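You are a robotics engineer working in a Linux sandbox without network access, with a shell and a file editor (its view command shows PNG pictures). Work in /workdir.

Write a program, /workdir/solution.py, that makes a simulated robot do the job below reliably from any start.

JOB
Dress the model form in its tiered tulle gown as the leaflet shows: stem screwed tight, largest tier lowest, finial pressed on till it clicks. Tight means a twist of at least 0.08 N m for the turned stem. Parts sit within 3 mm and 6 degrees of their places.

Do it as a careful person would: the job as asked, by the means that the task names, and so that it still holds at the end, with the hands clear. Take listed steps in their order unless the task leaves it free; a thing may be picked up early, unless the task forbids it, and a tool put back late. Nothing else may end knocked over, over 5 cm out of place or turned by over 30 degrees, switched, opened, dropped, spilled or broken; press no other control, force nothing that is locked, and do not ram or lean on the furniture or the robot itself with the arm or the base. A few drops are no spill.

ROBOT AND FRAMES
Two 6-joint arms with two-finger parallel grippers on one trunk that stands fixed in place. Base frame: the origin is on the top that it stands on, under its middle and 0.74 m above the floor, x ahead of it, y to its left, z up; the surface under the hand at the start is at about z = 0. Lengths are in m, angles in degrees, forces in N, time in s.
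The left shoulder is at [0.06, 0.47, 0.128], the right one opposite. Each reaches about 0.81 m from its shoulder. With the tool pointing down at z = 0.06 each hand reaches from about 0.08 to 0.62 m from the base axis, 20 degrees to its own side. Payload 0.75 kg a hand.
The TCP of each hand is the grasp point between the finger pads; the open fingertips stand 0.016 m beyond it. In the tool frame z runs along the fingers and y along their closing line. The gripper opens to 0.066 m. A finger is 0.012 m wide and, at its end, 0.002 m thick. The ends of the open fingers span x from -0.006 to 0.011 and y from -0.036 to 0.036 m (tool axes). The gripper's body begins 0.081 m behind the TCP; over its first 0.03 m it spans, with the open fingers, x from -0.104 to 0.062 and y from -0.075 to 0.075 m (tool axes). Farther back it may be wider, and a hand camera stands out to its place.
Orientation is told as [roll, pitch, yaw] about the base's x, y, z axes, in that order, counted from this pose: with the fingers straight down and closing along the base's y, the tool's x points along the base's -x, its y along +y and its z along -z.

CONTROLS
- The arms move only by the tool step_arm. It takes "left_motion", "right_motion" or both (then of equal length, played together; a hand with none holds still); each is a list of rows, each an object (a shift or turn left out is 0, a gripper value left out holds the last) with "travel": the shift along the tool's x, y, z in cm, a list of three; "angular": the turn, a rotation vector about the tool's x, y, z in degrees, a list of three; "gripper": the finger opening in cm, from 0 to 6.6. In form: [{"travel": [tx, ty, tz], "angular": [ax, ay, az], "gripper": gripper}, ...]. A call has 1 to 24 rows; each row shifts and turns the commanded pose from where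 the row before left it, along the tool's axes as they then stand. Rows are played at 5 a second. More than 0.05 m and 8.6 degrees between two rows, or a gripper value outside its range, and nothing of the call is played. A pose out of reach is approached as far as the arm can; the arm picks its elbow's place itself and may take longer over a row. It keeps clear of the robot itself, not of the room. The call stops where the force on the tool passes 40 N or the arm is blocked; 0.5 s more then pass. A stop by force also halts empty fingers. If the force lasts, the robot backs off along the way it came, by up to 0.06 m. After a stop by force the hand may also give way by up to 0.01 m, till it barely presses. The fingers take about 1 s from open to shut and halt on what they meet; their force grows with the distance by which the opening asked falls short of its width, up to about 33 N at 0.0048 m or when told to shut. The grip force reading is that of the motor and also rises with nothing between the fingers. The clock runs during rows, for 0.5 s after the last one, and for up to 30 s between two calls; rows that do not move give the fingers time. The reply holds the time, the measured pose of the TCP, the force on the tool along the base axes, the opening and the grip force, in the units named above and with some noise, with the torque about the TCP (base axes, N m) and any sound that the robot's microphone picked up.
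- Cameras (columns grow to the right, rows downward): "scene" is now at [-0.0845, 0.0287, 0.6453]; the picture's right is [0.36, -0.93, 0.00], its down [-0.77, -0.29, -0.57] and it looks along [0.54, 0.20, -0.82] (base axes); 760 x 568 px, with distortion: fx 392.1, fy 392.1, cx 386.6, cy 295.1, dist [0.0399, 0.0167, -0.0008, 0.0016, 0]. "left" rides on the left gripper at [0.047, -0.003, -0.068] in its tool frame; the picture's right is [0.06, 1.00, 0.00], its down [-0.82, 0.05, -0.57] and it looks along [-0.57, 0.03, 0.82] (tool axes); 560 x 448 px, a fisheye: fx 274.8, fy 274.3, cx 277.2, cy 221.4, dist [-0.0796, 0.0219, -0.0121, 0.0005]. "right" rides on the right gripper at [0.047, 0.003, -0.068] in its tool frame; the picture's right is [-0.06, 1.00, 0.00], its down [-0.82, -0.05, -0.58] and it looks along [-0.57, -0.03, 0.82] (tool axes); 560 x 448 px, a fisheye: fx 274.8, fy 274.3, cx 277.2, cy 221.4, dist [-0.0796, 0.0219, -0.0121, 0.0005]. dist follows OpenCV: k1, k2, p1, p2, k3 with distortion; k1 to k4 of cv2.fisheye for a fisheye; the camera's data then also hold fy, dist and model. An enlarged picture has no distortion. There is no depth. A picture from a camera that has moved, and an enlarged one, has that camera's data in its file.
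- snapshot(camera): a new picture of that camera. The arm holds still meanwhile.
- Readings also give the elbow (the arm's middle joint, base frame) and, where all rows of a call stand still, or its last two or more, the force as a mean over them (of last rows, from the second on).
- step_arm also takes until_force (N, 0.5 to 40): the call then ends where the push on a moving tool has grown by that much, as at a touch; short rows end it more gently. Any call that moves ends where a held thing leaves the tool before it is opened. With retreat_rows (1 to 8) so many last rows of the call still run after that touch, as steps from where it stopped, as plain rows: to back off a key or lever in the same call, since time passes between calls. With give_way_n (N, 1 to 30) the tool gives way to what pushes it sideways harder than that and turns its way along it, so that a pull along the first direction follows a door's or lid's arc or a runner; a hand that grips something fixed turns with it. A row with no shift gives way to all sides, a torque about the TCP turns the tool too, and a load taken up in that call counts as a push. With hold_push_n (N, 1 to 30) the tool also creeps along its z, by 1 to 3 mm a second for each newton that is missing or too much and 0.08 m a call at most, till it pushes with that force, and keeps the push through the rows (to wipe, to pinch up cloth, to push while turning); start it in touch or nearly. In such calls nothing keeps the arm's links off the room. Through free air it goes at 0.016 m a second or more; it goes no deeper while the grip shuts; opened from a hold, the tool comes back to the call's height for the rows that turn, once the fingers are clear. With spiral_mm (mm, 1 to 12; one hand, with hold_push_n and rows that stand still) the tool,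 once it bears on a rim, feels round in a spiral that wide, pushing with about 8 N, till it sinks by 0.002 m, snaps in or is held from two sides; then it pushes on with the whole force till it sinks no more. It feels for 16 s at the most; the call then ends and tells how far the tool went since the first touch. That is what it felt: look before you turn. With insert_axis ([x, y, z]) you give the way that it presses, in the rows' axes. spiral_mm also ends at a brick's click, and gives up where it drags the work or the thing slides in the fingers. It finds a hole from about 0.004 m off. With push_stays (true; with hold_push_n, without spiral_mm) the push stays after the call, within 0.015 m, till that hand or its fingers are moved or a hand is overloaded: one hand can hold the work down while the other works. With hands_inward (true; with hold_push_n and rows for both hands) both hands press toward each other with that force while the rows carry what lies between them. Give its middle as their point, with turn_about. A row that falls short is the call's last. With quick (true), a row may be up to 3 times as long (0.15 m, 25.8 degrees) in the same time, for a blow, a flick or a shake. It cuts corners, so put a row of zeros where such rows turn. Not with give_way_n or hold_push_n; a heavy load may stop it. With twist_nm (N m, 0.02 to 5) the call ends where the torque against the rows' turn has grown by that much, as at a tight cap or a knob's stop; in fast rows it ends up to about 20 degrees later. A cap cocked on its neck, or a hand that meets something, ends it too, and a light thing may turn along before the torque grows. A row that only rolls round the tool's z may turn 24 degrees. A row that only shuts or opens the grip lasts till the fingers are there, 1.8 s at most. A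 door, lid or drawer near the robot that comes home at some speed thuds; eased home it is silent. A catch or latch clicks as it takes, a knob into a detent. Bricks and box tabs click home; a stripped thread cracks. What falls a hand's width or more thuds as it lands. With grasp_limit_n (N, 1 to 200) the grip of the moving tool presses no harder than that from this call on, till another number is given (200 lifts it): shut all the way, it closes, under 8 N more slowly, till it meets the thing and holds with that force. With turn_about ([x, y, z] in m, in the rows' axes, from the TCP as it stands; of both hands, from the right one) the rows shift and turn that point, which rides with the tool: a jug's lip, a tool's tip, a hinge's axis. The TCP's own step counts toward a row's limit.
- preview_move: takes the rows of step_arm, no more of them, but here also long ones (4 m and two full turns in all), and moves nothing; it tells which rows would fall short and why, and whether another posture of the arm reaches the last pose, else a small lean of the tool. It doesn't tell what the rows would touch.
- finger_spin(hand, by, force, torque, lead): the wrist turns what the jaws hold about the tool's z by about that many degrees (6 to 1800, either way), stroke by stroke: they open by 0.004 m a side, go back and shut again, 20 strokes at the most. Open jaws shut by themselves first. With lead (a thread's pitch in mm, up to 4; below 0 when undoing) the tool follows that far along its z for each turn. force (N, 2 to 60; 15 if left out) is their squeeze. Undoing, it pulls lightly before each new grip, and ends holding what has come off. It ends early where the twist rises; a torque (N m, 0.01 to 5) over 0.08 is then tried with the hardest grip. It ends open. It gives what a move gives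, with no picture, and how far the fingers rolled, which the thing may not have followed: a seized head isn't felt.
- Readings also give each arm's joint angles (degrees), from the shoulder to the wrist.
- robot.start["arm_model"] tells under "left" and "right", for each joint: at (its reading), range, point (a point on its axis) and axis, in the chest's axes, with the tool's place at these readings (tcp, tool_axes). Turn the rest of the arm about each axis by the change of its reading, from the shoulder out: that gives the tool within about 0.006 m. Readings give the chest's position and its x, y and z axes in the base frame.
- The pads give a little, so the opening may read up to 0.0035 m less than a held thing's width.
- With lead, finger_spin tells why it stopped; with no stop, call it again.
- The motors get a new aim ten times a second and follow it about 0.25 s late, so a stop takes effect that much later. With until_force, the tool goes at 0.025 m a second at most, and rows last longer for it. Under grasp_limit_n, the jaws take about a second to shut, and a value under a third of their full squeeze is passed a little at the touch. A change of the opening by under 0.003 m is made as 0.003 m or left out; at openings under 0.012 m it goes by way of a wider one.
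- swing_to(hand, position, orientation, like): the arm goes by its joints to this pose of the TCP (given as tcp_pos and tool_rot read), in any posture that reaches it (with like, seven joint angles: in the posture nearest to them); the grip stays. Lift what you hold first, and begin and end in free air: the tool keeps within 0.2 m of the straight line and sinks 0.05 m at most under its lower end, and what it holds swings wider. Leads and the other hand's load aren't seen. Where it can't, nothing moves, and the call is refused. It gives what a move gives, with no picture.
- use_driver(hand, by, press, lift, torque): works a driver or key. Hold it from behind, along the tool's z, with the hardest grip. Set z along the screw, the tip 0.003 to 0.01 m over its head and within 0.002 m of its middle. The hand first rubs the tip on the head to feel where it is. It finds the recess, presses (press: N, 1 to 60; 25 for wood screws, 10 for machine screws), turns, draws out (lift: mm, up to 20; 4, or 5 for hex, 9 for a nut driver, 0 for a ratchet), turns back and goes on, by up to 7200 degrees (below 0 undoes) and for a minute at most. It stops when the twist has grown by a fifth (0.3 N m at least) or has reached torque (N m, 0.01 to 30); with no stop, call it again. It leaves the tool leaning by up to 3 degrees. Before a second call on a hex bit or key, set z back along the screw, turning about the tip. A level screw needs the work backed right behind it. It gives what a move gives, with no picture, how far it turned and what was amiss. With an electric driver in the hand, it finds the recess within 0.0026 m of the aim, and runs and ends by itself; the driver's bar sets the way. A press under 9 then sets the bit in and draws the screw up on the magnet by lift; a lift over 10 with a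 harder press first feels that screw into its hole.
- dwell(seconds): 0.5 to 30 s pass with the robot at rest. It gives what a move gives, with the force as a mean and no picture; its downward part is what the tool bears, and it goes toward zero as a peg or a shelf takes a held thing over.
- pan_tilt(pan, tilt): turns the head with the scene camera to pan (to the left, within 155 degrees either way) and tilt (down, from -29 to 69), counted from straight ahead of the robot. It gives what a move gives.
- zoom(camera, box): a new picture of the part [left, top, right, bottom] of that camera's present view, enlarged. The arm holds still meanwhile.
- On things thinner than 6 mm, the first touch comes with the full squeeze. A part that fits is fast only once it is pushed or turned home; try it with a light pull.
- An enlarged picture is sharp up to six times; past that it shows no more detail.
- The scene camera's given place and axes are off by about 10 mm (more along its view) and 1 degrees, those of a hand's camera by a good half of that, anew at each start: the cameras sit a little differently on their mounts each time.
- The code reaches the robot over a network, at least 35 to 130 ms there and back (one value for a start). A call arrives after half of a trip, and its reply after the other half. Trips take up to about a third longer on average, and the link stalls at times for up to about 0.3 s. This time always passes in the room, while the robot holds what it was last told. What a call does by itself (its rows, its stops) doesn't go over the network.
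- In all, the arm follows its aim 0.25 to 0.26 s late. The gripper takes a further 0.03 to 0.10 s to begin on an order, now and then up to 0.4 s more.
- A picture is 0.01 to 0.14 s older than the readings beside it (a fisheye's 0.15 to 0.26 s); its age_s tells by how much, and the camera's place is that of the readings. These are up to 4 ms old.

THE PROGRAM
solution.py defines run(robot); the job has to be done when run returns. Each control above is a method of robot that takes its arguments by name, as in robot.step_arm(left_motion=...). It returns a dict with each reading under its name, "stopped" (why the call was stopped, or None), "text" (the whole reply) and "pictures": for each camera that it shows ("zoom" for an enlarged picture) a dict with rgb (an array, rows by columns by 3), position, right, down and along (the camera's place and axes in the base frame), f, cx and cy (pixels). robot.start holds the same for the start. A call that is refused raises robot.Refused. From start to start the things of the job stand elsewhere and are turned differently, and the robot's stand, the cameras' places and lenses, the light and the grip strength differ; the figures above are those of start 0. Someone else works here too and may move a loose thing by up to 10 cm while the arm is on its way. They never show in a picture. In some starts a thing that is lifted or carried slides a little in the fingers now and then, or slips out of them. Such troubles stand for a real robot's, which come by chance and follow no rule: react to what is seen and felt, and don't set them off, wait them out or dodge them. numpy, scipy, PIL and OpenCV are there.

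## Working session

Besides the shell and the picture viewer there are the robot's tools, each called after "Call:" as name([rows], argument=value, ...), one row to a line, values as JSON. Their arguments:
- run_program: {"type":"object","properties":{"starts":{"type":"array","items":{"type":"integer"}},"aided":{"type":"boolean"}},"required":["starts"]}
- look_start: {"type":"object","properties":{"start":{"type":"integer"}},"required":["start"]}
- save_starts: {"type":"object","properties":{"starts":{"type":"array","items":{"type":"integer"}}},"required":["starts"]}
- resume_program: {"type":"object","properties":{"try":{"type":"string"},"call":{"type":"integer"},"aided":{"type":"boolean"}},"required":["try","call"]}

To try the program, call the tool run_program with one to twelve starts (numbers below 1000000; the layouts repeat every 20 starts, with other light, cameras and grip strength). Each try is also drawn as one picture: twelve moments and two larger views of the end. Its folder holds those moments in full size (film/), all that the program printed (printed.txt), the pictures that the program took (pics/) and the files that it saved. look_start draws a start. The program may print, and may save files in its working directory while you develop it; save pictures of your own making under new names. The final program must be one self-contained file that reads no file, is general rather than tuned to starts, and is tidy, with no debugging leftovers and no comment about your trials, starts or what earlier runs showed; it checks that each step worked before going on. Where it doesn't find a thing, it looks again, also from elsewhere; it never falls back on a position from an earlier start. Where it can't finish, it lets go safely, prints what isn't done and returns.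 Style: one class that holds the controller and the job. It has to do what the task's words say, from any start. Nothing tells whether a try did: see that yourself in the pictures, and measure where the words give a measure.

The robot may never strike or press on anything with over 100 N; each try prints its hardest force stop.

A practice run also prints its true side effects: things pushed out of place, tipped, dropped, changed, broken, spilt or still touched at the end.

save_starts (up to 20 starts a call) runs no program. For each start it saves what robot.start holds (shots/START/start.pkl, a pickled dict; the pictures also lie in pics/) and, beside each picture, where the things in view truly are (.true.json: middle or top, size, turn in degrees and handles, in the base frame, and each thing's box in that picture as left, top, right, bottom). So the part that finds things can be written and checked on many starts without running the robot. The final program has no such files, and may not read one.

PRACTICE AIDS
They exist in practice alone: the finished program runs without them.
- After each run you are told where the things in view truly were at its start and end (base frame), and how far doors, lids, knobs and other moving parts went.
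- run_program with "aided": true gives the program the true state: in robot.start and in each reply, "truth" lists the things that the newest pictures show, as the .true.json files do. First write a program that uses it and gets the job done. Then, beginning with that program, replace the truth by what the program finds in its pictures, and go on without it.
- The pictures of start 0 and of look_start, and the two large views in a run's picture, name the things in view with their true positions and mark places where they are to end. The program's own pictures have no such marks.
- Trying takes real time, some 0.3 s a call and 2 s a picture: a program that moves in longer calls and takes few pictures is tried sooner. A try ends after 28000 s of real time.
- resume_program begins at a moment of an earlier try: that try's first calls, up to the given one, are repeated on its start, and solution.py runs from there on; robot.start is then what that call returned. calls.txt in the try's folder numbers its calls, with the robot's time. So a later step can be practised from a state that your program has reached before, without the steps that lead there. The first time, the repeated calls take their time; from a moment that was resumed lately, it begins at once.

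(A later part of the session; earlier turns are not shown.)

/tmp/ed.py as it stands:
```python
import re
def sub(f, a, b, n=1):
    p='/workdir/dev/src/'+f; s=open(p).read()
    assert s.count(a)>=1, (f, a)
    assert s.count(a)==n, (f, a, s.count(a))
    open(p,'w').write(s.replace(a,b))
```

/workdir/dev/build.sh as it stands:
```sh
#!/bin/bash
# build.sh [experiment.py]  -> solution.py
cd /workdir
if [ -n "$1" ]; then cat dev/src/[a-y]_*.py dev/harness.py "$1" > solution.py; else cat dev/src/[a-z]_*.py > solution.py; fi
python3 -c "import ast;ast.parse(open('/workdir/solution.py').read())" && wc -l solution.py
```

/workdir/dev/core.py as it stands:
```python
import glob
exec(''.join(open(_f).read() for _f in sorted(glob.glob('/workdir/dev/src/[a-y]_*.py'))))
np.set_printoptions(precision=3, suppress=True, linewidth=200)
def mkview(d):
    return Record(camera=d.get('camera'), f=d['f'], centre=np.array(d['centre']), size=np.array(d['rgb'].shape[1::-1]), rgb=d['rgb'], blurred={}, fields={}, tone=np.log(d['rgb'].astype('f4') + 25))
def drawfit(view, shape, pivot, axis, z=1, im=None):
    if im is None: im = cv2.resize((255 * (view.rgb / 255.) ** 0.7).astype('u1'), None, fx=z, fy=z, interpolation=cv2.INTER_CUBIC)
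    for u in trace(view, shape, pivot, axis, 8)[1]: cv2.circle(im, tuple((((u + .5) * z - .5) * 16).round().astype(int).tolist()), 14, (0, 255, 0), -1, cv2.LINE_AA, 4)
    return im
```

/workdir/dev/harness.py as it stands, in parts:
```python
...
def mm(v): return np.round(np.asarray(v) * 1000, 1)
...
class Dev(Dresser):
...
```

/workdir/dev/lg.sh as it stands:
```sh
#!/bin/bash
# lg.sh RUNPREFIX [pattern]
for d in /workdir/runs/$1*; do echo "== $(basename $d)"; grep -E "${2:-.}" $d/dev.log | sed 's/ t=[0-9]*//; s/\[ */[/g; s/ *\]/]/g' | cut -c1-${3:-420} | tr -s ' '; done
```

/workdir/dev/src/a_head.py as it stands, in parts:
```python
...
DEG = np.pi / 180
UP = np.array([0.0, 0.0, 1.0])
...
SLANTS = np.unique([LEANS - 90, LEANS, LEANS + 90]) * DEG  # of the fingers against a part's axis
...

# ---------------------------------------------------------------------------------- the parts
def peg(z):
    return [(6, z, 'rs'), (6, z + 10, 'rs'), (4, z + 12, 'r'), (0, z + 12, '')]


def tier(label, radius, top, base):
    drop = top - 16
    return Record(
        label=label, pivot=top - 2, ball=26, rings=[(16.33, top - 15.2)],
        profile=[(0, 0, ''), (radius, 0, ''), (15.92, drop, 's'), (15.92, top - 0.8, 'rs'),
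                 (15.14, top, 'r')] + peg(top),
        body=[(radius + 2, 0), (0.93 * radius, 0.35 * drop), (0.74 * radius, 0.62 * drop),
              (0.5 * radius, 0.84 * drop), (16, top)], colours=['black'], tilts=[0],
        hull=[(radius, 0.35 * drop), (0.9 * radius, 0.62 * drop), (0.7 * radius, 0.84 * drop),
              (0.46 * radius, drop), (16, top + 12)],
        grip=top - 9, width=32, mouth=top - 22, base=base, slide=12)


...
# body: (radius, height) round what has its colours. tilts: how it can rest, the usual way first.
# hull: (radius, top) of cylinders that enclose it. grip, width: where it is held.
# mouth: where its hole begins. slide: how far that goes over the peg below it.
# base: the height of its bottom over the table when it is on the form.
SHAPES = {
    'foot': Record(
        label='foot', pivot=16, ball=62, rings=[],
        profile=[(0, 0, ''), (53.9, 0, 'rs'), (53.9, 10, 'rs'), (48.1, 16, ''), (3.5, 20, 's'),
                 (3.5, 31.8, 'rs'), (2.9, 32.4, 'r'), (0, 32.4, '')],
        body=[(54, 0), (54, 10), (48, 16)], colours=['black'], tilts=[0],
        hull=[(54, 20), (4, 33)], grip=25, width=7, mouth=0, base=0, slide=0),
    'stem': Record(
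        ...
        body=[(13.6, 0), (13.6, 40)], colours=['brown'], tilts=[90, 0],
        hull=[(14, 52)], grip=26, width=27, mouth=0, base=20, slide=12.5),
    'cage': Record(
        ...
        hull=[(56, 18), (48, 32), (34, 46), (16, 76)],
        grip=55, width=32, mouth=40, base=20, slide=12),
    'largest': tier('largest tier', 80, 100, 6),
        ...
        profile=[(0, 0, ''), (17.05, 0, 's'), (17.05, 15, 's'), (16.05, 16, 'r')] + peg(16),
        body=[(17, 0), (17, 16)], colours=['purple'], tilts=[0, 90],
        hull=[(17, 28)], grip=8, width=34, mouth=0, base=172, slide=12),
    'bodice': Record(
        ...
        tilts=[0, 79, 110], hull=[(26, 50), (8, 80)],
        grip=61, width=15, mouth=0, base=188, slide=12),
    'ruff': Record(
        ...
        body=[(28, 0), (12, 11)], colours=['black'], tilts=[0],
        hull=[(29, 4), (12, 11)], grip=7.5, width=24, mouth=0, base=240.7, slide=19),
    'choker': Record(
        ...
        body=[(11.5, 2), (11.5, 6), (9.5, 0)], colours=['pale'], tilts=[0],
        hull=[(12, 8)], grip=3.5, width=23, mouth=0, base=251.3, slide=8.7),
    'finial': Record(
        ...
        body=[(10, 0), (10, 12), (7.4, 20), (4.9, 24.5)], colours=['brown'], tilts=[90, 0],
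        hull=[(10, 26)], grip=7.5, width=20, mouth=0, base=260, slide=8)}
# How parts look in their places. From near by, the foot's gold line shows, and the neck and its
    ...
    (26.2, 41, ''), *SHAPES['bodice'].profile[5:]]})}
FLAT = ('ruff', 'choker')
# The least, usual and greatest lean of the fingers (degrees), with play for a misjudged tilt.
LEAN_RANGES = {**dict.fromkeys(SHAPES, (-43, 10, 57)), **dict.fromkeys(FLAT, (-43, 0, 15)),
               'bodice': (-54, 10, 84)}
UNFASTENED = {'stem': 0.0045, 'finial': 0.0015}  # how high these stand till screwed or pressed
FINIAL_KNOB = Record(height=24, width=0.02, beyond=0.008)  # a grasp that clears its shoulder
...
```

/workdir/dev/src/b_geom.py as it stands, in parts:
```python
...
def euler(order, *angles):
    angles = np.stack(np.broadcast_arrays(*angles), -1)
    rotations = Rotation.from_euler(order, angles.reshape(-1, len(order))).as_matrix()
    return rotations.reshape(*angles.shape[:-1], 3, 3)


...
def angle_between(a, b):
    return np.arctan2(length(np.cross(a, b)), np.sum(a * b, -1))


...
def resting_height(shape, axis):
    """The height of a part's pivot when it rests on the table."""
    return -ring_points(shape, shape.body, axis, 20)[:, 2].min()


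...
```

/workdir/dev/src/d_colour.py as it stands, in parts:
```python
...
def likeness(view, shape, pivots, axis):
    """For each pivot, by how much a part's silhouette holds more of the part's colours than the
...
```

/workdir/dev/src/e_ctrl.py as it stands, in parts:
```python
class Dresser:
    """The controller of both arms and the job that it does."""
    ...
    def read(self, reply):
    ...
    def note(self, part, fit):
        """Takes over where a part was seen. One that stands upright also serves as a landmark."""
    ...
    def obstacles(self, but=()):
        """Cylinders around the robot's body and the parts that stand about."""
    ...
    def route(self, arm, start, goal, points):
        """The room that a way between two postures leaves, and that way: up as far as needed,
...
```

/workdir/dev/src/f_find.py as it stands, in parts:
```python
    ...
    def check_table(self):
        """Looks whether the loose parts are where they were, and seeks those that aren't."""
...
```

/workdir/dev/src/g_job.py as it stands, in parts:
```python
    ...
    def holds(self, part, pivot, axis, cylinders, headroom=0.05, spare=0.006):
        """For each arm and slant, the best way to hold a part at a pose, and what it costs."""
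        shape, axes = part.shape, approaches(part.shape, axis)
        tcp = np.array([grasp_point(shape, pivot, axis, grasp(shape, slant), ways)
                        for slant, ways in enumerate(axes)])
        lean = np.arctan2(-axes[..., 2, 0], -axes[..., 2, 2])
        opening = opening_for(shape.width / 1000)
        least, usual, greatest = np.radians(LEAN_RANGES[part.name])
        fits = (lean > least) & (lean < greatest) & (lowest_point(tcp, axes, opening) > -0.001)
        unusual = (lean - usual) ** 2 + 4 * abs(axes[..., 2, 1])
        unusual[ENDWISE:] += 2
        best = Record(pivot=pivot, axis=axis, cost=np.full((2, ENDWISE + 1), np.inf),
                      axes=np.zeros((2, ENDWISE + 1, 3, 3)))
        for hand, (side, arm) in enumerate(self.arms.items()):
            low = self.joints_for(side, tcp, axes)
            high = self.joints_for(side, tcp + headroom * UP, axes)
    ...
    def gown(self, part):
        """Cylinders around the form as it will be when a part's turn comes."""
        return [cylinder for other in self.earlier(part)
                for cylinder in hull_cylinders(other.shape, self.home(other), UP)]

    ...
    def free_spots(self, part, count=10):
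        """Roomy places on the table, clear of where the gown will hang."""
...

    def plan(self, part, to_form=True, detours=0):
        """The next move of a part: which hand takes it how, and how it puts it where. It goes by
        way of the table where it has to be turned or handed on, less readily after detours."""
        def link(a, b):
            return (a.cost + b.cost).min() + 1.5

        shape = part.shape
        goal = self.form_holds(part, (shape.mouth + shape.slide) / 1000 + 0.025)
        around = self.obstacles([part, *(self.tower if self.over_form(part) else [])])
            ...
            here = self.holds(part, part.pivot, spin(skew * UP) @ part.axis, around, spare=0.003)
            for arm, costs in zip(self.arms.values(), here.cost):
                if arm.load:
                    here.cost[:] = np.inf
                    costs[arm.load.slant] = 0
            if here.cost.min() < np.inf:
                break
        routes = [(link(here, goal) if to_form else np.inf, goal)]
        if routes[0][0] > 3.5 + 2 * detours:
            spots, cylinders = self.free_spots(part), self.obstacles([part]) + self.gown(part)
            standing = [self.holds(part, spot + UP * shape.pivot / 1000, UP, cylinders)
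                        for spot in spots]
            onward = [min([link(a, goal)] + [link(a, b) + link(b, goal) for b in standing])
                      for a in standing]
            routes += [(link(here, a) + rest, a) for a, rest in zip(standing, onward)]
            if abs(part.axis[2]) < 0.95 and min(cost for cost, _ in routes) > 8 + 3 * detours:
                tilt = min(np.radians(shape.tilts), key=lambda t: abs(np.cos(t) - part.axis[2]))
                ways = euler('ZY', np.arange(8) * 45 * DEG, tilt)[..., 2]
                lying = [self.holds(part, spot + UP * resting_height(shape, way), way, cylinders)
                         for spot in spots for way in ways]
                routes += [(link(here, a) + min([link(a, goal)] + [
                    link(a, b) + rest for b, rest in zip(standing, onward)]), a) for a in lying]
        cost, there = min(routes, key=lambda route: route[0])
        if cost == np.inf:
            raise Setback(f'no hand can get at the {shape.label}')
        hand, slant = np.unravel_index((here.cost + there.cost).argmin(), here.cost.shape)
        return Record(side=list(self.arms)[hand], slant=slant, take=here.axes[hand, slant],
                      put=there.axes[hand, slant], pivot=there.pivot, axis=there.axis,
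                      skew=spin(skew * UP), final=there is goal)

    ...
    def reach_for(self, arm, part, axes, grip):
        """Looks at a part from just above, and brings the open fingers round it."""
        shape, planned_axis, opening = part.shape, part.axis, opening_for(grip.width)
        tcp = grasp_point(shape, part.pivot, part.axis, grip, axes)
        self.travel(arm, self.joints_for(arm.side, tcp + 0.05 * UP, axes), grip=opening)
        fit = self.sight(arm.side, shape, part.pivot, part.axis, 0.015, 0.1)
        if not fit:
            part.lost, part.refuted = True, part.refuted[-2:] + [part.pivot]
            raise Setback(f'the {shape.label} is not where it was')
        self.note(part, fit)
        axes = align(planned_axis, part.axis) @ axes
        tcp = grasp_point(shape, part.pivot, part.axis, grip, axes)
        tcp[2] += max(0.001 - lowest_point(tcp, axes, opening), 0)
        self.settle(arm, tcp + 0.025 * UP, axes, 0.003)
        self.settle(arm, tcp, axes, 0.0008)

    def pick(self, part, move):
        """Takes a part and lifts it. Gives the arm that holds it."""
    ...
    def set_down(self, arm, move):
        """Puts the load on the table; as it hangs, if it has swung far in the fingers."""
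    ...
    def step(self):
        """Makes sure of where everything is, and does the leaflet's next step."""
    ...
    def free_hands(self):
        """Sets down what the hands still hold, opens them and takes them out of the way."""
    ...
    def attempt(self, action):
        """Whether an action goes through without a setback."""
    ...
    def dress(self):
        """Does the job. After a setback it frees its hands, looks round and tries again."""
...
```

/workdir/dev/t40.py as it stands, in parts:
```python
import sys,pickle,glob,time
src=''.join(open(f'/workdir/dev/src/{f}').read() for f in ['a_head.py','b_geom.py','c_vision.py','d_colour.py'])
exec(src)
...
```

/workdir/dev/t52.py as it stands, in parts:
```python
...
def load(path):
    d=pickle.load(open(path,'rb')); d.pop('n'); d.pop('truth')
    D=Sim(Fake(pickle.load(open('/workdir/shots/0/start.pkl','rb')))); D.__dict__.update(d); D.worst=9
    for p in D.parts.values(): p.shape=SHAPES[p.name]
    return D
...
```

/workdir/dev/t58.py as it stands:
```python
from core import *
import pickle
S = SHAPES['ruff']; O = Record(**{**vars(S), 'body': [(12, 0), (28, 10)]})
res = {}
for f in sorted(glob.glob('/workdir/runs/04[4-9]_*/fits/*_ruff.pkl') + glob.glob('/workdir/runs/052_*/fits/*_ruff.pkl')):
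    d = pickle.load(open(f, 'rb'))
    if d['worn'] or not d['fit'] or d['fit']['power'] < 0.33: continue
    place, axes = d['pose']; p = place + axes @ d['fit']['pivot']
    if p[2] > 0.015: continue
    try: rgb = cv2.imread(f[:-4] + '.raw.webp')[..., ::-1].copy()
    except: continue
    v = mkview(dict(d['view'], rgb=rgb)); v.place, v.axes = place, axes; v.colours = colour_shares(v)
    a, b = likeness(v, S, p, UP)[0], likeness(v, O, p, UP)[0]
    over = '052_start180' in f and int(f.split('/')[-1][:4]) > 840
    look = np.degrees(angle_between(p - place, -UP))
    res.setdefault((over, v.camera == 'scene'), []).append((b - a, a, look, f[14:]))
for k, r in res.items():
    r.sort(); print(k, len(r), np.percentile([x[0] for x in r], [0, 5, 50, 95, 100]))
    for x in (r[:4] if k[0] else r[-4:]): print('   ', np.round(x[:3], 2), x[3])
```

```bash
cd /workdir/dev; cp -r src src_bak8; cat > /tmp/e3.py <<'E'
exec(open('/tmp/ed.py').read())
H='a_head.py'
sub(H, '''# ---------------------------------------------------------------------------------- the parts
def peg(z):''', '''# ---------------------------------------------------------------------------------- the parts
# The least, usual and greatest lean of the fingers (degrees), with play for a misjudged tilt.
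NARROW, MEDIUM, WIDE = (-43, 0, 15), (-43, 10, 57), (-54, 10, 84)


def peg(z):''')
sub(H, "grip=top - 9, width=32, mouth", "grip=top - 9, width=32, leans=MEDIUM, mouth")
sub(H, "grip=25, width=7, mouth", "grip=25, width=7, leans=MEDIUM, mouth")
sub(H, "grip=26, width=27, mouth", "grip=26, width=27, leans=MEDIUM, mouth")
sub(H, "grip=55, width=32, mouth", "grip=55, width=32, leans=MEDIUM, mouth")
sub(H, "grip=8, width=34, mouth", "grip=8, width=34, leans=MEDIUM, mouth")
sub(H, "grip=61, width=15, mouth", "grip=61, width=15, leans=WIDE, mouth")
sub(H, "grip=7.5, width=24, mouth", "grip=7.5, width=24, leans=NARROW, mouth")
sub(H, "grip=3.5, width=23, mouth", "grip=3.5, width=23, leans=NARROW, mouth")
sub(H, "grip=7.5, width=20, mouth", "grip=7.5, width=20, leans=MEDIUM, mouth")
sub(H, "grip, width: where it is held.\n", "grip, width, leans: how it is held.\n")
sub(H, '''FLAT = ('ruff', 'choker')
# The least, usual and greatest lean of the fingers (degrees), with play for a misjudged tilt.
LEAN_RANGES = {**dict.fromkeys(SHAPES, (-43, 10, 57)), **dict.fromkeys(FLAT, (-43, 0, 15)),
               'bodice': (-54, 10, 84)}
''', '''# The ruff with its frill on top. Let go on its edge with the tilt TIPPING, it tips right side up.
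OVERTURNED = Record(**{**vars(SHAPES['ruff']), **dict(
    body=[(12, 0), (28, 9)], hull=[(29, 11)], grip=7.5, width=54, leans=WIDE)})
TIPPING = 112 * DEG
FLAT = ('ruff', 'choker')
''')
J='g_job.py'
sub(J, "np.radians(LEAN_RANGES[part.name])", "np.radians(shape.leans)")
sub(J, '''    def plan(self, part, to_form=True, detours=0):''', '''    def table_holds(self, part, tilt, over=0):
        """The holds of a part that rests with a tilt on free spots, or is held a little over them."""
        cylinders = self.obstacles([part]) + self.gown(part)
        ways = euler('ZY', np.arange(8 if tilt else 1) * 45 * DEG, tilt)[..., 2]
        return [self.holds(part, spot + (resting_height(part.shape, way) + over) * UP, way, cylinders)
                for spot in self.free_spots(part) for way in ways]

    def plan(self, part, to_form=True, detours=0):''')
sub(J, '''        if routes[0][0] > 3.5 + 2 * detours:
            spots, cylinders = self.free_spots(part), self.obstacles([part]) + self.gown(part)
            standing = [self.holds(part, spot + UP * shape.pivot / 1000, UP, cylinders)
                        for spot in spots]
''', '''        if to_form and shape is OVERTURNED:
            routes = [(link(here, a), a) for a in self.table_holds(part, TIPPING, 0.01)]
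        elif routes[0][0] > 3.5 + 2 * detours:
            standing = self.table_holds(part, 0)
''')
sub(J, '''                ways = euler('ZY', np.arange(8) * 45 * DEG, tilt)[..., 2]
                lying = [self.holds(part, spot + UP * resting_height(shape, way), way, cylinders)
                         for spot in spots for way in ways]
''', '''                lying = self.table_holds(part, tilt)
''')
sub(J, "cost, there = min(routes, key=lambda route: route[0])", "cost, there = min(routes, key=lambda route: route[0], default=(np.inf, None))")
F='f_find.py'
sub(F, '''                if fit:
                    self.note(part, fit)

    def lost_parts(self):''', '''                if fit:
                    self.note(part, fit)
                if fit and part.name == 'ruff':
                    upright, overturned = (max(likeness(view, shape, part.pivot, UP) for view in views)
                                           for shape in (SHAPES['ruff'], OVERTURNED))
                    part.shape = OVERTURNED if overturned > upright + 0.1 else SHAPES['ruff']

    def lost_parts(self):''')
E
python3 /tmp/e3.py; sed -i "s/O = Record(.*/O = OVERTURNED/" t58.py; python3 t58.py; cat > r1.py <<'E'
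@guard
def run(robot):
    D = Dev(robot, '/workdir/runs/052_start180/states/842.pkl'); D.dress()
E
./build.sh dev/r1.py
```

```text
(False, True) 72 [-0.34  -0.326 -0.284 -0.21  -0.2  ]
    [-0.21  0.94 25.13] 044_start124/fits/0021_scene_ruff.pkl
    [-0.21  0.95 26.36] 052_start184/fits/0022_scene_ruff.pkl
    [-0.2   0.94 27.64] 045_start134/fits/0021_scene_ruff.pkl
    [-0.2   0.94 26.07] 048_start154/fits/0021_scene_ruff.pkl
(False, False) 73 [-0.263 -0.247 -0.125  0.048  0.087]
    [0.06 0.87 6.54] 049_start174/fits/0546_left_ruff.pkl
    [ 0.06  0.79 12.69] 044_start122/fits/0730_left_ruff.pkl
    [ 0.08  0.78 12.79] 052_start182/fits/0694_left_ruff.pkl
    [ 0.09  0.82 11.67] 047_start151/fits/0772_left_ruff.pkl
(True, True) 12 [0.256 0.258 0.269 0.299 0.31 ]
    [ 0.26  0.54 33.54] 052_start180/fits/0964_scene_ruff.pkl
    [ 0.26  0.54 34.04] 052_start180/fits/0857_scene_ruff.pkl
    [ 0.26  0.55 34.3 ] 052_start180/fits/1211_scene_ruff.pkl
    [ 0.27  0.54 34.06] 052_start180/fits/0894_scene_ruff.pkl
(True, False) 12 [0.183 0.184 0.288 0.335 0.347]
    [ 0.18  0.65 27.1 ] 052_start180/fits/1117_left_ruff.pkl
    [ 0.18  0.6  20.82] 052_start180/fits/1259_left_ruff.pkl
    [ 0.2   0.62 27.56] 052_start180/fits/1046_left_ruff.pkl
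    [ 0.24  0.64 26.67] 052_start180/fits/1152_left_ruff.pkl
1908 solution.py
```

Call:
resume_program(try="052_start180", call=842)

```text
start 180: the program ran to its end; ended at 826 s after 612 calls; force stops 0; side effects: none; picture: runs/056_start180/film.png
truly, at the start (base frame, m): model form foot middle [0.288, 0.11, 0.017], turned -93.0 degrees; hoop cage middle [0.185, -0.145, 0.038], turned 103.0 degrees; largest tulle tier middle [0.391, 0.477, 0.056], turned -140.0 degrees; large tulle tier middle [0.442, 0.234, 0.046], turned 90.0 degrees; medium tulle tier middle [0.421, -0.079, 0.04], turned -79.0 degrees; small tulle tier middle [0.444, 0.072, 0.033], turned 84.0 degrees; satin sash middle [0.279, 0.29, 0.014], turned 141.0 degrees; model bodice middle [0.134, 0.168, 0.04], turned 169.0 degrees; neck ruff middle [0.18, 0.36, 0.006], turned 26.0 degrees; pearl choker middle [0.125, 0.066, 0.004], turned -38.0 degrees; turned stem middle [0.263, 0.007, 0.014], turned 19.0 degrees; neck finial middle [0.199, 0.258, 0.01], turned -110.0 degrees; double bearing middle [0.295, -0.25, 0.015], turned -90.0 degrees; half bearing middle [0.22, -0.25, 0.008], turned -90.0 degrees; double bearing middle [0.295, -0.306, 0.015], turned -90.0 degrees; chalk cartridge middle [0.395, 0.635, 0.022], turned 90.0 degrees
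truly, at the end (base frame, m): model form foot middle [0.288, 0.11, 0.017], turned -93.0 degrees; hoop cage middle [0.288, 0.11, 0.058], turned 124.0 degrees; largest tulle tier middle [0.288, 0.11, 0.062], turned 167.0 degrees; large tulle tier middle [0.288, 0.11, 0.094], turned 81.0 degrees; medium tulle tier middle [0.288, 0.11, 0.123], turned -78.0 degrees; small tulle tier middle [0.288, 0.11, 0.152], turned 105.0 degrees; satin sash middle [0.288, 0.11, 0.186], turned 81.0 degrees; model bodice middle [0.288, 0.111, 0.228], turned 180.0 degrees; neck ruff middle [0.275, 0.246, 0.006], turned 6.0 degrees; pearl choker middle [0.125, 0.066, 0.004], turned -38.0 degrees; turned stem middle [0.288, 0.11, 0.046], turned -71.0 degrees; neck finial middle [0.199, 0.258, 0.01], turned -110.0 degrees; rubber buffer middle [0.295, -0.418, 0.007], turned -90.0 degrees; feed block middle [0.445, -0.5, 0.027], turned -90.0 degrees; half bearing middle [0.22, -0.418, 0.008], turned -90.0 degrees; rubber buffer middle [0.295, -0.362, 0.007], turned -90.0 degrees
Setback: no hand can get at the neck ruff
Setback: no hand can get at the neck ruff
Setback: no hand can get at the neck ruff
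Setback: no hand can get at the neck ruff
Setback: no hand can get at the neck ruff
Setback: no hand can get at the neck ruff
Setback: no hand can get at the neck ruff
Setback: no hand can get at the neck ruff
Setback: no hand can get at the neck ruff
Setback: no hand can get at the neck ruff
Setback: no hand can get at the neck ruff
Setback: no hand can get at the neck ruff
Setback: no hand can get at the neck ruff
Setback: no hand can get at the neck ruff
Setback: no hand can get at the neck ruff
Setback: no hand can get at the neck ruff
Setback: no hand can get at the neck ruff
Setback: no hand can get at the neck ruff
Setback: no hand can get at the neck ruff
Setback: no hand can get at the neck ruff
Not done: neck ruff, pearl choker, finial
```

```bash
cd /workdir/dev; ls ../runs/056_start180/states | sort -n | head -3; cat > t59.py <<'E'
from core import *
import pickle, sys
f = sys.argv[1]
d = pickle.load(open(f, 'rb')); d.pop('n'); d.pop('truth')
D = Dresser(Record(start=pickle.load(open('/workdir/shots/0/start.pkl', 'rb')))); D.__dict__.update({k: v for k, v in d.items() if k not in ('quiet', 'rolls')})
for p in D.parts.values(): p.shape = SHAPES[p.name]
D.permitted = lambda *a: True
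p = D.parts['ruff']; p.shape = OVERTURNED; print(p.pivot, p.axis, p.lost)
here = D.holds(p, p.pivot, p.axis, D.obstacles([p]), spare=0.003)
print(np.degrees(SLANTS).round()); print(here.cost.round(1))
for tilt in (105, 108, 112):
  for over in (0.005, 0.01, 0.015):
    H = D.table_holds(p, tilt * DEG, over); c = np.array([(h.cost + here.cost).min() for h in H])
    print(tilt, over, len(H), np.sort(c)[:5], np.min([h.cost for h in H], 0)[:, 8:13].round(1).tolist())
E
python3 t59.py ../runs/056_start180/states/$(ls ../runs/056_start180/states | sort -n | sed -n 2p)
```

```text
843.pkl
885.pkl
915.pkl
[0.284 0.241 0.007] [0. 0. 1.] False
[-128. -120. -110. -100.  -90.  -80.  -70.  -60.  -50.  -38.  -30.  -20.  -10.    0.   10.   20.   30.   40.   52.   60.   70.   80.   90.  100.  110.  120.  130.  142.]
[[inf inf inf inf inf inf inf inf inf 1.4 0.9 1.  1.3 2.4 2.5 0.7 1.2 1.9 inf inf inf inf inf inf inf inf inf inf inf]
 [inf inf inf inf inf inf inf inf inf inf inf inf inf inf inf inf inf inf inf inf inf inf inf inf inf inf inf inf inf]]
105 0.005 80 [5.068 5.076 5.169 5.173 5.179] [[2.0, 3.7, inf, inf, inf], [3.1, inf, inf, inf, inf]]
105 0.01 80 [4.57  4.652 4.706 4.748 4.862] [[2.0, 3.2, inf, inf, inf], [2.9, 5.8, inf, inf, inf]]
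105 0.015 80 [4.24  4.302 4.395 4.412 4.494] [[2.0, 2.9, 4.7, inf, inf], [2.7, 5.3, inf, inf, inf]]
108 0.005 80 [5.963 6.041 6.054 6.131 6.164] [[2.2, 4.6, inf, inf, inf], [3.4, inf, inf, inf, inf]]
108 0.01 80 [5.333 5.372 5.42  5.453 5.53 ] [[2.2, 4.0, inf, inf, inf], [3.4, inf, inf, inf, inf]]
108 0.015 80 [4.861 4.874 4.982 5.037 5.097] [[2.2, 3.5, inf, inf, inf], [3.1, 6.7, inf, inf, inf]]
112 0.005 80 [inf inf inf inf inf] [[2.7, inf, inf, inf, inf], [4.2, inf, inf, inf, inf]]
112 0.01 80 [inf inf inf inf inf] [[2.5, inf, inf, inf, inf], [3.8, inf, inf, inf, inf]]
112 0.015 80 [5.917 5.984 6.065 6.126 6.189] [[2.4, 4.5, inf, inf, inf], [3.8, inf, inf, inf, inf]]
```

```bash
cd /workdir/dev; python3 - <<'E'
exec(open('/tmp/ed.py').read())
sub('a_head.py','TIPPING = 112','TIPPING = 110'); sub('g_job.py','TIPPING, 0.01)','TIPPING, 0.015)')
E
./build.sh dev/r1.py
```

```text
1908 solution.py
```

Call:
resume_program(try="052_start180", call=842)

```text
start 180: the program ran to its end; ended at 947 s after 332 calls; force stops 0; side effects: none; picture: runs/057_start180/film.png
truly, at the start (base frame, m): model form foot middle [0.288, 0.11, 0.017], turned -93.0 degrees; hoop cage middle [0.185, -0.145, 0.038], turned 103.0 degrees; largest tulle tier middle [0.391, 0.477, 0.056], turned -140.0 degrees; large tulle tier middle [0.442, 0.234, 0.046], turned 90.0 degrees; medium tulle tier middle [0.421, -0.079, 0.04], turned -79.0 degrees; small tulle tier middle [0.444, 0.072, 0.033], turned 84.0 degrees; satin sash middle [0.279, 0.29, 0.014], turned 141.0 degrees; model bodice middle [0.134, 0.168, 0.04], turned 169.0 degrees; neck ruff middle [0.18, 0.36, 0.006], turned 26.0 degrees; pearl choker middle [0.125, 0.066, 0.004], turned -38.0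 degrees; turned stem middle [0.263, 0.007, 0.014], turned 19.0 degrees; neck finial middle [0.199, 0.258, 0.01], turned -110.0 degrees; double bearing middle [0.295, -0.25, 0.015], turned -90.0 degrees; half bearing middle [0.22, -0.25, 0.008], turned -90.0 degrees; double bearing middle [0.295, -0.306, 0.015], turned -90.0 degrees; chalk cartridge middle [0.395, 0.635, 0.022], turned 90.0 degrees
truly, at the end (base frame, m): largest tulle tier middle [0.288, 0.11, 0.062], turned 167.0 degrees; large tulle tier middle [0.288, 0.11, 0.094], turned 81.0 degrees; medium tulle tier middle [0.289, 0.11, 0.123], turned -78.0 degrees; small tulle tier middle [0.289, 0.11, 0.152], turned 105.0 degrees; satin sash middle [0.289, 0.11, 0.186], turned 81.0 degrees; model bodice middle [0.288, 0.111, 0.228], turned 179.0 degrees; neck ruff middle [0.289, 0.11, 0.246], turned 120.0 degrees; pearl choker middle [0.289, 0.11, 0.255], turned 8.0 degrees; neck finial middle [0.288, 0.11, 0.273], turned 86.0 degrees; rubber buffer middle [0.295, -0.418, 0.007], turned -90.0 degrees; feed block middle [0.445, -0.5, 0.027], turned -90.0 degrees; half bearing middle [0.22, -0.418, 0.008], turned -90.0 degrees; rubber buffer middle [0.295, -0.362, 0.007], turned -90.0 degrees; half bearing middle [0.22, -0.362, 0.008], turned -90.0 degrees; double bearing middle [0.295, -0.306, 0.015], turned -90.0 degrees; thumb nut middle [0.445, -0.595, 0.008], turned 90.0 degrees
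Setback: the neck ruff did not stay where it was put
Setback: the left arm stopped: stopped in row 7 (left hand): the held thing left the tool; the commanded pose is now the measured one
The form is dressed.
```

```bash
cd /workdir/dev; ./lg.sh 057 . 260 | head -60
```

```text
== 057_start180
[843] CHECKPOINT ruff
[845] fit left ruff r20 pw 0.38 at [295.9 104.3 248.2] mv [0.3 -0.1 0.5] tilt 1.1 dt 1.1
[847] fit left ruff r20 pw 0.37 at [295.4 104.3 247.9] mv [-0.2 -0.1 0.2] tilt 0.6 dt 0.6
[848] fit scene bodice r8 pw 0.41 at [290.1 103. 259.3] mv [-5.5 -1.4 5.3] tilt 1.9 dt 1.9
[851] fit scene choker r4 pw 0.61 at [132.9 62.1 3.6] mv [0.1 0.1 -0.4] tilt 0.1 dt 0.1
[857] guesses ruff 0 [(47, [284.0, 241.0, 7.0])]
[858] fit scene ruff r4 pw 0.55 at [284.9 241.1 5.7] mv [0.4 0.3 -1.3] tilt 1.2 dt 1.2
[877] MOVE ruff left from [284. 241. 7.] to [425. 330. 42.] lean -38.0 72.0 
[879] fit left ruff r15 pw 0.67 at [284. 240.8 5.7] mv [-0.1 0.2 -1.3] tilt 1.2 dt 1.2
[887] settle 0.8 z 4.3 -1.7,0.2,-0.6:1 -1.2,0.3,-1.6:-1 0.9,0.5,2.1:-2 0.1,0.4,-2.0:0 1.6,-1.3,3.4:-2 -1.4,-0.1,-2.3:1 -0.3,-0.2,1.0:-2
[890] fit left ruff r8 pw 0.68 at [284.1 239.7 30.5] mv [0.7 -1. 0.2] tilt 1.2 dt 1.1
[890] picked load [-1. -0.5 16.3] F [-0.43 0.03 -2.33] w 56.5 ff 19.4
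[893] fit left ruff r8 pw 0.57 at [423.8 331.2 69.] mv [0. 1.4 -2.9] tilt 112.6 dt 2.7
[898] fit left ruff r15 pw 0.06 at [419.4 330.2 34.8] mv [-5.2 -0.4 -5.4] tilt 114.7 dt 4.7
[898] PRINT Setback: the neck ruff did not stay where it was put
[901] CHECKPOINT ruff
[903] fit left ruff r20 pw 0.38 at [295.3 104.7 248.6] mv [-0. 0.3 0.9] tilt 0.8 dt 0.8
[905] fit left ruff r20 pw 0.31 at [295.9 104.6 248.] mv [0.6 0.1 0.3] tilt 0.5 dt 0.5
[906] fit scene bodice r8 pw 0.54 at [292.9 103.8 256.3] mv [-2.5 -0.6 2.4] tilt 1.4 dt 1.4
[909] fit scene choker r4 pw 0.61 at [133. 62.2 3.4] mv [0.2 0.1 -0.6] tilt 0.2 dt 0.2
[915] guesses ruff 0 [(90, [427.0, 353.0, 7.0])]
[916] fit scene ruff r4 pw 0.65 at [426.3 352.8 8.] mv [-1.1 -0.7 1.] tilt 1.2 dt 1.2
[922] MOVE ruff left from [427. 353. 7.] FORM [295. 104. 248.] lean 10.0 10.0 
[924] fit left ruff r15 pw 0.37 at [426.4 353.4 8.6] mv [-0.6 0.2 1.6] tilt 1.1 dt 1.1
[929] fit left ruff r8 pw 0.50 at [426.7 351.1 33.3] mv [-0.1 -1.2 -0.2] tilt 0.4 dt 0.3
[929] picked load [-1.8 -0.6 13.8] F [-0.58 -0.01 -2.29] w 23.2 ff 18.9
[931] fit left ruff r8 pw 0.57 at [292.2 101.3 297.4] mv [-0.3 -0. -0.1] tilt 0.2 dt 0.2
[932] fit left bodice r6 pw 0.15 at [290.3 104.6 264.6] mv [-4.9 0.3 10.7] tilt 2.9 dt 2.9
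[945] LOWER ruff left -0.9 0.1,-0.9,34.5:2.8 0.7,0.5,26.1:2.9 0.2,1.5,22.1:2.5 1.7,-0.9,19.7:-2.9 0.1,0.3,18.5:2.6 0.1,0.2,15.0:-1.4 -0.1,1.2,9.3:1.9 1.0,1.2,4.2:2.3 1.5,1.4,-0.6:2.1 1.8,1.2,-1.1:4.0 1.5,0.7,-1.1:4.9 1.1,0.8,-0.8:6.8 1.2,0.8,-0.9:10.6
[948] fit left ruff r10 pw 0.51 at [296.3 104.5 247.6] mv [1.1 0.2 -0.1] tilt 0.8 dt 0.8
[948] DONE ruff [296.3 104.5 247.7] None
[949] CHECKPOINT choker
[951] fit scene ruff r8 pw 0.61 at [293.5 103.7 250.1] mv [-2.9 -0.8 2.4] tilt 1.1 dt 1.1
[953] fit scene choker r4 pw 0.61 at [133. 62.2 3.4] mv [0.2 0.1 -0.6] tilt 0.2 dt 0.2
[959] MOVE choker left from [133. 62. 4.] FORM [296. 104. 255.] lean -0.0 -0.0 
[962] fit left choker r15 pw 0.59 at [133.1 61.8 3.2] mv [0.3 -0.3 -0.8] tilt 1.0 dt 1.0
[967] fit left choker r8 pw 0.61 at [133.4 62.4 29.5] mv [0.6 0.2 -0.3] tilt 0.2 dt 0.3
[967] picked load [0. -0.1 13.8] F [-0.19 0.22 -2.32] w 23.4 ff 18.7
[969] fit left choker r8 pw 0.53 at [295.5 106. 301.2] mv [-0.5 -0.2 -0.2] tilt 0.7 dt 0.6
[970] fit left ruff r6 pw 0.40 at [296.7 104.5 247.2] mv [0.5 0. -0.5] tilt 0.3 dt 0.3
[977] LOWER choker left -0.6 0.0,0.0,31.0:2.5 0.5,-1.8,9.5:2.9 -0.2,0.1,6.1:3.0 0.2,-0.0,3.5:3.1 0.2,1.2,-0.6:3.2 -0.0,0.6,-0.5:6.6 -0.2,0.8,-0.6:13.8
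[980] fit left choker r10 pw 0.46 at [296.2 104.6 256.1] mv [-0.2 0.1 0.8] tilt 0.8 dt 0.8
[980] DONE choker [296.4 104.5 255.5] None
[981] CHECKPOINT finial
[983] fit scene choker r8 pw 0.60 at [292.4 103.4 259.1] mv [-4. -1. 3.6] tilt 0.4 dt 0.4
[1083] MOVE finial left from [209. 253. 10.] to [350. 330. 10.] lean 8.0 10.0 
[1085] fit left finial r15 pw 0.67 at [209.4 253. 9.9] mv [-0.1 -0.2 -0.] tilt 90.1 dt 1.6
[1092] fit left finial r8 pw 0.70 at [208.4 251.5 34.7] mv [-0.5 -0.5 0.] tilt 89.9 dt 0.1
[1092] picked load [0.1 0.1 15.1] F [-0.45 0.1 -2.41] w 19.0 ff 19.4
[1094] fit left finial r8 pw 0.71 at [350.5 331.4 41.8] mv [-0.7 -0. -0.2] tilt 89.6 dt 0.0
[1099] fit left finial r15 pw 0.68 at [348. 329. 10.5] mv [-1.6 -1.5 1.1] tilt 89.8 dt 0.2
[1099] MOVE finial left from [348. 329. 10.] FORM [296. 104. 273.] lean -38.0 52.0 
[1101] fit left finial r15 pw 0.48 at [347.9 329.1 9.4] mv [-0.1 0.1 -1.2] tilt 90.1 dt 0.3
[1106] fit left finial r8 pw 0.51 at [347. 327.7 37.] mv [-1.3 -0.9 0.2] tilt 89.6 dt 0.1
[1106] picked load [0.3 -0.5 13.6] F [-0.27 0.41 -1.94] w 18.6 ff 19.5
 [1107] step_arm NOTE heard: thud | stopped in row 7 (left hand): the held thing left the tool; the commanded pose is now the measured one
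[1107] PRINT Setback: the left arm stopped: stopped in row 7 (left hand): the held thing left the tool; the commanded pose is now the measured one
[1112] CHECKPOINT finial
[1114] fit left finial r20 pw 0.30 at [294.8 106.4 255.8] mv [-1.4 2. -17.2] tilt 6.3 dt 6.3
```

```bash
cd /workdir/dev; python3 - <<'E'
exec(open('/tmp/ed.py').read())
sub('a_head.py',"colours=['purple'], tilts=[0, 90],","colours=['purple'], tilts=[0, 90, 134],")
sub('a_head.py',"grip=7.5, width=54","grip=7.5, width=55")
sub('g_job.py','''                tilt = min(np.radians(shape.tilts), key=lambda t: abs(np.cos(t) - part.axis[2]))
''','''                now = min(angle_between(part.axis, UP), TIPPING)
                tilt = min(np.radians(shape.tilts), key=lambda tilt: abs(tilt - now))
''')
E
cat > e52.py <<'E'
@guard
def run(robot):
    D = Dev(robot); D.step(); p = D.parts['sash']
    for tilt in (90, 134):
        here = D.holds(p, p.pivot, p.axis, D.obstacles([p]), spare=0.003)
        there = min(D.table_holds(p, tilt * DEG), key=lambda a: (here.cost + a.cost).min())
        hand, slant = np.unravel_index((here.cost + there.cost).argmin(), here.cost.shape)
        print('cost', (here.cost + there.cost).min())
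        move = Record(side=list(D.arms)[hand], slant=slant, take=here.axes[hand, slant], put=there.axes[hand, slant], pivot=there.pivot, axis=there.axis, skew=np.eye(3), final=False)
        D.attempt(lambda: D.set_down(D.pick(p, move), move)); D.free_hands(); p.lost = True; D.check_table()
        print('sash', p.lost, mm(p.pivot), np.degrees(angle_between(p.axis, UP)))
    D.dress()
E
./build.sh dev/e52.py
```

```text
1918 solution.py
```

Call:
run_program(starts=[1,4])

```text
start 1: the program ran to its end; ended at 924 s after 851 calls; force stops 0; side effects: none; picture: runs/058_start1/film.png
truly, at the start (base frame, m): model form foot middle [0.241, 0.108, 0.017], turned 173.0 degrees; hoop cage middle [0.136, -0.07, 0.038], turned -27.0 degrees; largest tulle tier middle [0.435, 0.428, 0.056], turned 90.0 degrees; large tulle tier middle [0.429, 0.243, 0.046], turned 82.0 degrees; medium tulle tier middle [0.416, -0.099, 0.04], turned 28.0 degrees; small tulle tier middle [0.384, 0.067, 0.033], turned 76.0 degrees; satin sash middle [0.213, 0.243, 0.014], turned 139.0 degrees; model bodice middle [0.102, 0.139, 0.04], turned -157.0 degrees; neck ruff middle [0.273, 0.328, 0.006], turned -10.0 degrees; pearl choker middle [0.293, 0.219, 0.004], turned 167.0 degrees; turned stem middle [0.099, 0.232, 0.014], turned 59.0 degrees; neck finial middle [0.275, 0.442, 0.01], turned 143.0 degrees; feed block middle [0.445, -0.5, 0.027], turned -90.0 degrees; rubber buffer middle [0.295, -0.418, 0.007], turned -90.0 degrees; thumb nut middle [0.445, -0.595, 0.008], turned 90.0 degrees; fluter yoke middle [0.39, -0.325, 0.014], turned -90.0 degrees
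truly, at the end (base frame, m): model form foot middle [0.242, 0.106, 0.017], turned 172.0 degrees; hoop cage middle [0.242, 0.106, 0.058], turned -48.0 degrees; largest tulle tier middle [0.241, 0.106, 0.062], turned 30.0 degrees; large tulle tier middle [0.242, 0.106, 0.094], turned 52.0 degrees; medium tulle tier middle [0.242, 0.106, 0.123], turned 48.0 degrees; small tulle tier middle [0.242, 0.106, 0.152], turned 45.0 degrees; satin sash middle [0.242, 0.106, 0.186], turned -51.0 degrees; model bodice middle [0.242, 0.107, 0.228], turned -168.0 degrees; neck ruff middle [0.242, 0.106, 0.246], turned -19.0 degrees; pearl choker middle [0.242, 0.106, 0.255], turned -24.0 degrees; turned stem middle [0.242, 0.106, 0.046], turned 89.0 degrees; neck finial middle [0.242, 0.106, 0.273], turned 87.0 degrees; rubber buffer middle [0.295, -0.418, 0.007], turned -90.0 degrees; feed block middle [0.445, -0.5, 0.027], turned -90.0 degrees; half bearing middle [0.22, -0.418, 0.008], turned -90.0 degrees; rubber buffer middle [0.295, -0.362, 0.007], turned -90.0 degrees
cost 5.837359891054636
sash False [185.5 265.3  16.9] 91.13547804547667
cost 1.9677845469655921
sash False [183.5 268.6  13.1] 136.8589217488113
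Setback: the neck ruff is not in the fingers
The form is dressed.

start 4: the program ran to its end; ended at 897 s after 1007 calls; force stops 0; side effects: none; picture: runs/058_start4/film.png
truly, at the start (base frame, m): model form foot middle [0.317, 0.054, 0.017], turned -115.0 degrees; hoop cage middle [0.153, 0.089, 0.038], turned -87.0 degrees; largest tulle tier middle [0.436, 0.455, 0.056], turned 88.0 degrees; large tulle tier middle [0.396, 0.231, 0.046], turned 84.0 degrees; medium tulle tier middle [0.316, -0.138, 0.04], turned 108.0 degrees; small tulle tier middle [0.456, 0.08, 0.033], turned 88.0 degrees; satin sash middle [0.208, 0.202, 0.014], turned 132.0 degrees; model bodice middle [0.271, 0.381, 0.04], turned 176.0 degrees; neck ruff middle [0.092, 0.283, 0.006], turned 114.0 degrees; pearl choker middle [0.271, 0.284, 0.004], turned -110.0 degrees; turned stem middle [0.189, 0.314, 0.014], turned -19.0 degrees; neck finial middle [0.285, 0.467, 0.01], turned 63.0 degrees; feed block middle [0.445, -0.5, 0.027], turned -90.0 degrees; rubber buffer middle [0.295, -0.418, 0.007], turned -90.0 degrees; thumb nut middle [0.445, -0.595, 0.008], turned 90.0 degrees; fluter yoke middle [0.39, -0.325, 0.014], turned -90.0 degrees
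truly, at the end (base frame, m): model form foot middle [0.318, 0.052, 0.017], turned -116.0 degrees; hoop cage middle [0.318, 0.053, 0.058], turned -67.0 degrees; largest tulle tier middle [0.318, 0.053, 0.062], turned 24.0 degrees; large tulle tier middle [0.318, 0.052, 0.094], turned 64.0 degrees; medium tulle tier middle [0.318, 0.053, 0.123], turned 118.0 degrees; small tulle tier middle [0.318, 0.052, 0.152], turned 109.0 degrees; satin sash middle [0.318, 0.052, 0.186], turned 154.0 degrees; model bodice middle [0.319, 0.053, 0.228], turned 136.0 degrees; neck ruff middle [0.318, 0.052, 0.246], turned 136.0 degrees; pearl choker middle [0.319, 0.052, 0.255], turned -131.0 degrees; turned stem middle [0.318, 0.052, 0.046], turned -65.0 degrees; neck finial middle [0.318, 0.052, 0.273], turned 76.0 degrees; rubber buffer middle [0.295, -0.418, 0.007], turned -90.0 degrees; feed block middle [0.445, -0.5, 0.027], turned -90.0 degrees; half bearing middle [0.22, -0.418, 0.008], turned -90.0 degrees; rubber buffer middle [0.295, -0.362, 0.007], turned -90.0 degrees
cost 6.347597868589428
sash False [104.8 193.7  17.2] 89.2418633439994
cost 1.6793020838643333
sash False [171.2 210.8  13.1] 136.73199831035177
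Setback: the neck ruff is not in the fingers
The form is dressed.
```

```bash
cd /workdir/dev; ./lg.sh 058 'sash|PRINT' 200 | head -90
```

```text
== 058_start1
[12] guesses sash 0 [(88, [230.0, 243.0, 14.0])]
[12] guesses sash 134 [(16, [226.0, 238.0, 13.0])]
[19] fit scene sash r4 pw 0.56 at [223.8 236.7 14.7] mv [-0.5 -0.4 0.7] tilt 1.2 dt 1.2
[99] PRINT cost 5.837359891054636
[101] fit left sash r15 pw 0.66 at [216.2 241.7 13.] mv [0.2 0.5 -1.] tilt 0.2 dt 0.2
[107] fit left sash r8 pw 0.61 at [216.1 241.4 38.9] mv [0.8 -0.5 0.4] tilt 0.9 dt 0.8
[110] fit left sash r8 pw 0.41 at [188.9 272.6 48.3] mv [2.8 1.1 0.3] tilt 89.5 dt 0.9
[115] fit left sash r15 pw 0.46 at [186.4 266. 16.4] mv [0.4 -4.1 -0.1] tilt 90.9 dt 1.3
[125] guesses sash 90 [(63, [185.0, 265.0, 17.0]), (57, [177.0, 257.0, 18.0])]
[126] fit scene sash r4 pw 0.49 at [187.7 267.2 11.7] mv [2.2 1.8 -5.1] tilt 91.1 dt 0.6
[126] PRINT sash False [185.5 265.3 16.9] 91.13547804547667
[144] PRINT cost 1.9677845469655921
[146] fit left sash r15 pw 0.51 at [184.2 263.6 17.6] mv [-1.2 -1.7 0.7] tilt 94.4 dt 3.3
[151] fit left sash r8 pw 0.33 at [186.9 267.5 38.2] mv [3.8 3.9 -2.5] tilt 89.0 dt 5.6
[153] fit left sash r8 pw 0.39 at [187.7 269.8 44.9] mv [-0.5 0.2 -0.3] tilt 133.6 dt 1.7
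[158] fit left sash r15 pw 0.56 at [183.4 268.1 14.2] mv [-1.5 -1.7 1.6] tilt 138.6 dt 4.6
[168] guesses sash 134 [(34, [184.0, 269.0, 13.0]), (27, [183.0, 267.0, 12.0])]
[169] fit scene sash r4 pw 0.51 at [181.9 267.2 16.7] mv [-2. -1.7 3.3] tilt 136.9 dt 1.8
[169] PRINT sash False [183.5 268.6 13.1] 136.8589217488113
[521] CHECKPOINT sash
[555] MOVE sash left from [183. 269. 13.] to [440. 330. 17.] lean -7.0 40.0 
[557] fit left sash r15 pw 0.51 at [183.5 268.4 12.6] mv [0.2 -0.3 -0.4] tilt 137.4 dt 1.7
[567] fit left sash r8 pw 0.43 at [183.6 268.7 36.6] mv [1.2 -0.7 -0.4] tilt 140.5 dt 3.0
[569] fit left sash r8 pw 0.47 at [442.1 334.9 50.4] mv [0.7 6.4 -0.9] tilt 92.9 dt 3.7
[574] fit left sash r15 pw 0.37 at [445.1 322.3 16.7] mv [4. -6.7 -1.1] tilt 87.5 dt 2.5
[574] MOVE sash left from [445. 322. 17.] FORM [243. 104. 186.] lean 50.0 -38.0 
[577] fit left sash r15 pw 0.49 at [444.8 322.5 16.2] mv [-0.3 0.2 -0.5] tilt 86.6 dt 1.5
[582] fit left sash r8 pw 0.39 at [443.7 322.3 39.8] mv [0.3 -1.1 0.1] tilt 84.3 dt 2.3
[585] fit left sash r8 pw 0.68 at [240.7 103.3 229.5] mv [0.5 -1.3 -2.4] tilt 1.8 dt 2.2
[593] LOWER sash left -1.5 0.1,-1.7,21.1:1.2 -0.1,0.7,17.2:0.7 -0.5,0.2,12.3:-0.6 -0.3,0.0,9.0:1.3 -0.2,-0.3,7.2:1.2 -0.1,1.3,1.1:1.3 1.0,0.5,-1.5:6.5
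[596] fit left sash r10 pw 0.69 at [243.4 104.7 185.1] mv [0.3 0.4 -0.9] tilt 0.4 dt 0.4
[596] DONE sash [243.4 104.7 185.7] None
[599] fit scene sash r8 pw 0.64 at [244. 104.8 185.8] mv [0.6 0.1 0.1] tilt 1.2 dt 1.2
[616] fit left sash r6 pw 0.45 at [243.8 104.4 184.7] mv [0.2 -0.4 -1.2] tilt 0.0 dt 0.0
[650] PRINT Setback: the neck ruff is not in the fingers
[851] PRINT The form is dressed.
== 058_start4
[12] guesses sash 0 [(63, [210.0, 213.0, 14.0])]
[12] guesses sash 90 [(22, [211.0, 212.0, 17.0])]
[19] fit scene sash r4 pw 0.61 at [205.9 208.4 15.3] mv [-0.8 -0.6 1.3] tilt 1.2 dt 1.2
[98] PRINT cost 6.347597868589428
[101] fit left sash r15 pw 0.75 at [212. 200.7 13.4] mv [0.3 -0.5 -0.6] tilt 0.4 dt 0.4
[106] fit left sash r8 pw 0.72 at [210.7 199.4 40.1] mv [-0.1 0.4 -0.1] tilt 0.5 dt 0.1
[108] fit left sash r8 pw 0.39 at [114.9 194.4 45.1] mv [2.4 -0.1 -1.2] tilt 86.5 dt 2.9
[114] fit left sash r15 pw 0.36 at [109.1 194.3 18.6] mv [-0. -0.8 2.4] tilt 88.3 dt 1.9
[127] guesses sash 90 [(84, [105.0, 194.0, 17.0]), (52, [93.0, 194.0, 17.0])]
[128] fit scene sash r4 pw 0.45 at [107.7 196.5 7.2] mv [3. 2.3 -9.8] tilt 89.2 dt 0.6
[128] PRINT sash False [104.8 193.7 17.2] 89.2418633439994
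[136] PRINT cost 1.6793020838643333
[139] fit left sash r15 pw 0.49 at [104.9 193.6 14.3] mv [0.1 -0.1 -2.9] tilt 88.4 dt 1.0
[146] fit left sash r8 pw 0.52 at [104.4 193.2 40.4] mv [-0.1 0.5 1.6] tilt 88.3 dt 0.5
[148] fit left sash r8 pw 0.58 at [172.4 208.9 46.8] mv [-0.9 -0. -0.3] tilt 134.4 dt 0.1
[153] fit left sash r15 pw 0.56 at [171.6 209.9 11.2] mv [-0.2 -0.3 -2.2] tilt 135.4 dt 1.4
[164] guesses sash 90 [(23, [175.0, 211.0, 17.0])]
[164] guesses sash 134 [(29, [171.0, 211.0, 14.0])]
[165] fit scene sash r4 pw 0.57 at [171.1 210.7 13.3] mv [0. -0.6 -0.2] tilt 136.7 dt 3.1
[165] PRINT sash False [171.2 210.8 13.1] 136.73199831035177
[603] CHECKPOINT sash
[610] MOVE sash left from [171. 211. 13.] to [440. 345. 17.] lean 17.0 -30.0 
[612] fit left sash r15 pw 0.52 at [172. 210.3 9.8] mv [0.7 -1. -3.3] tilt 135.4 dt 1.8
[617] fit left sash r8 pw 0.61 at [172.3 210.3 37.8] mv [-0. 0.4 2.] tilt 135.8 dt 0.4
[619] fit left sash r8 pw 0.53 at [440. 340.6 43.4] mv [0.1 -0.9 0.3] tilt 91.0 dt 0.2
[624] fit left sash r15 pw 0.48 at [438.1 345. 14.2] mv [-2. -0.4 -1.2] tilt 89.1 dt 0.9
[624] MOVE sash left from [438. 345. 14.] FORM [321. 51. 186.] lean 51.0 -38.0 
[626] fit left sash r15 pw 0.54 at [438. 345.2 16.5] mv [-0.1 0.2 2.3] tilt 89.1 dt 0.3
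[632] fit left sash r8 pw 0.46 at [437.5 348. 42.1] mv [-0.6 3.1 0.2] tilt 88.8 dt 0.5
[634] fit left sash r8 pw 0.78 at [317.5 50.5 234.4] mv [-0.4 -1.4 -3.8] tilt 2.2 dt 0.6
[648] LOWER sash left -1.2 0.1,-2.8,13.1:0.9 -0.4,1.7,16.0:1.0 0.2,-0.9,12.7:-1.9 -0.1,-0.3,13.3:1.4 0.6,-0.3,9.4:-0.5 0.8,-0.3,9.1:3.0 -0.8,0.1,6.9:1.0 -0.6,-0.0,2.0:0.8 -1.1,0.8,-1.0:0.9 -1.0,1.1,-1
[651] fit left sash r10 pw 0.76 at [321. 51.7 185.1] mv [-0.4 0.6 -0.9] tilt 0.2 dt 0.2
[651] DONE sash [321. 51.8 185.7] None
[655] fit scene sash r8 pw 0.64 at [322.3 51.7 184.7] mv [1.3 -0.1 -1.] tilt 1.2 dt 1.2
[670] fit left sash r6 pw 0.46 at [321.2 51.6 185.1] mv [0.2 -0.2 -0.7] tilt 0.2 dt 0.2
[721] PRINT Setback: the neck ruff is not in the fingers
[1007] PRINT The form is dressed.
```

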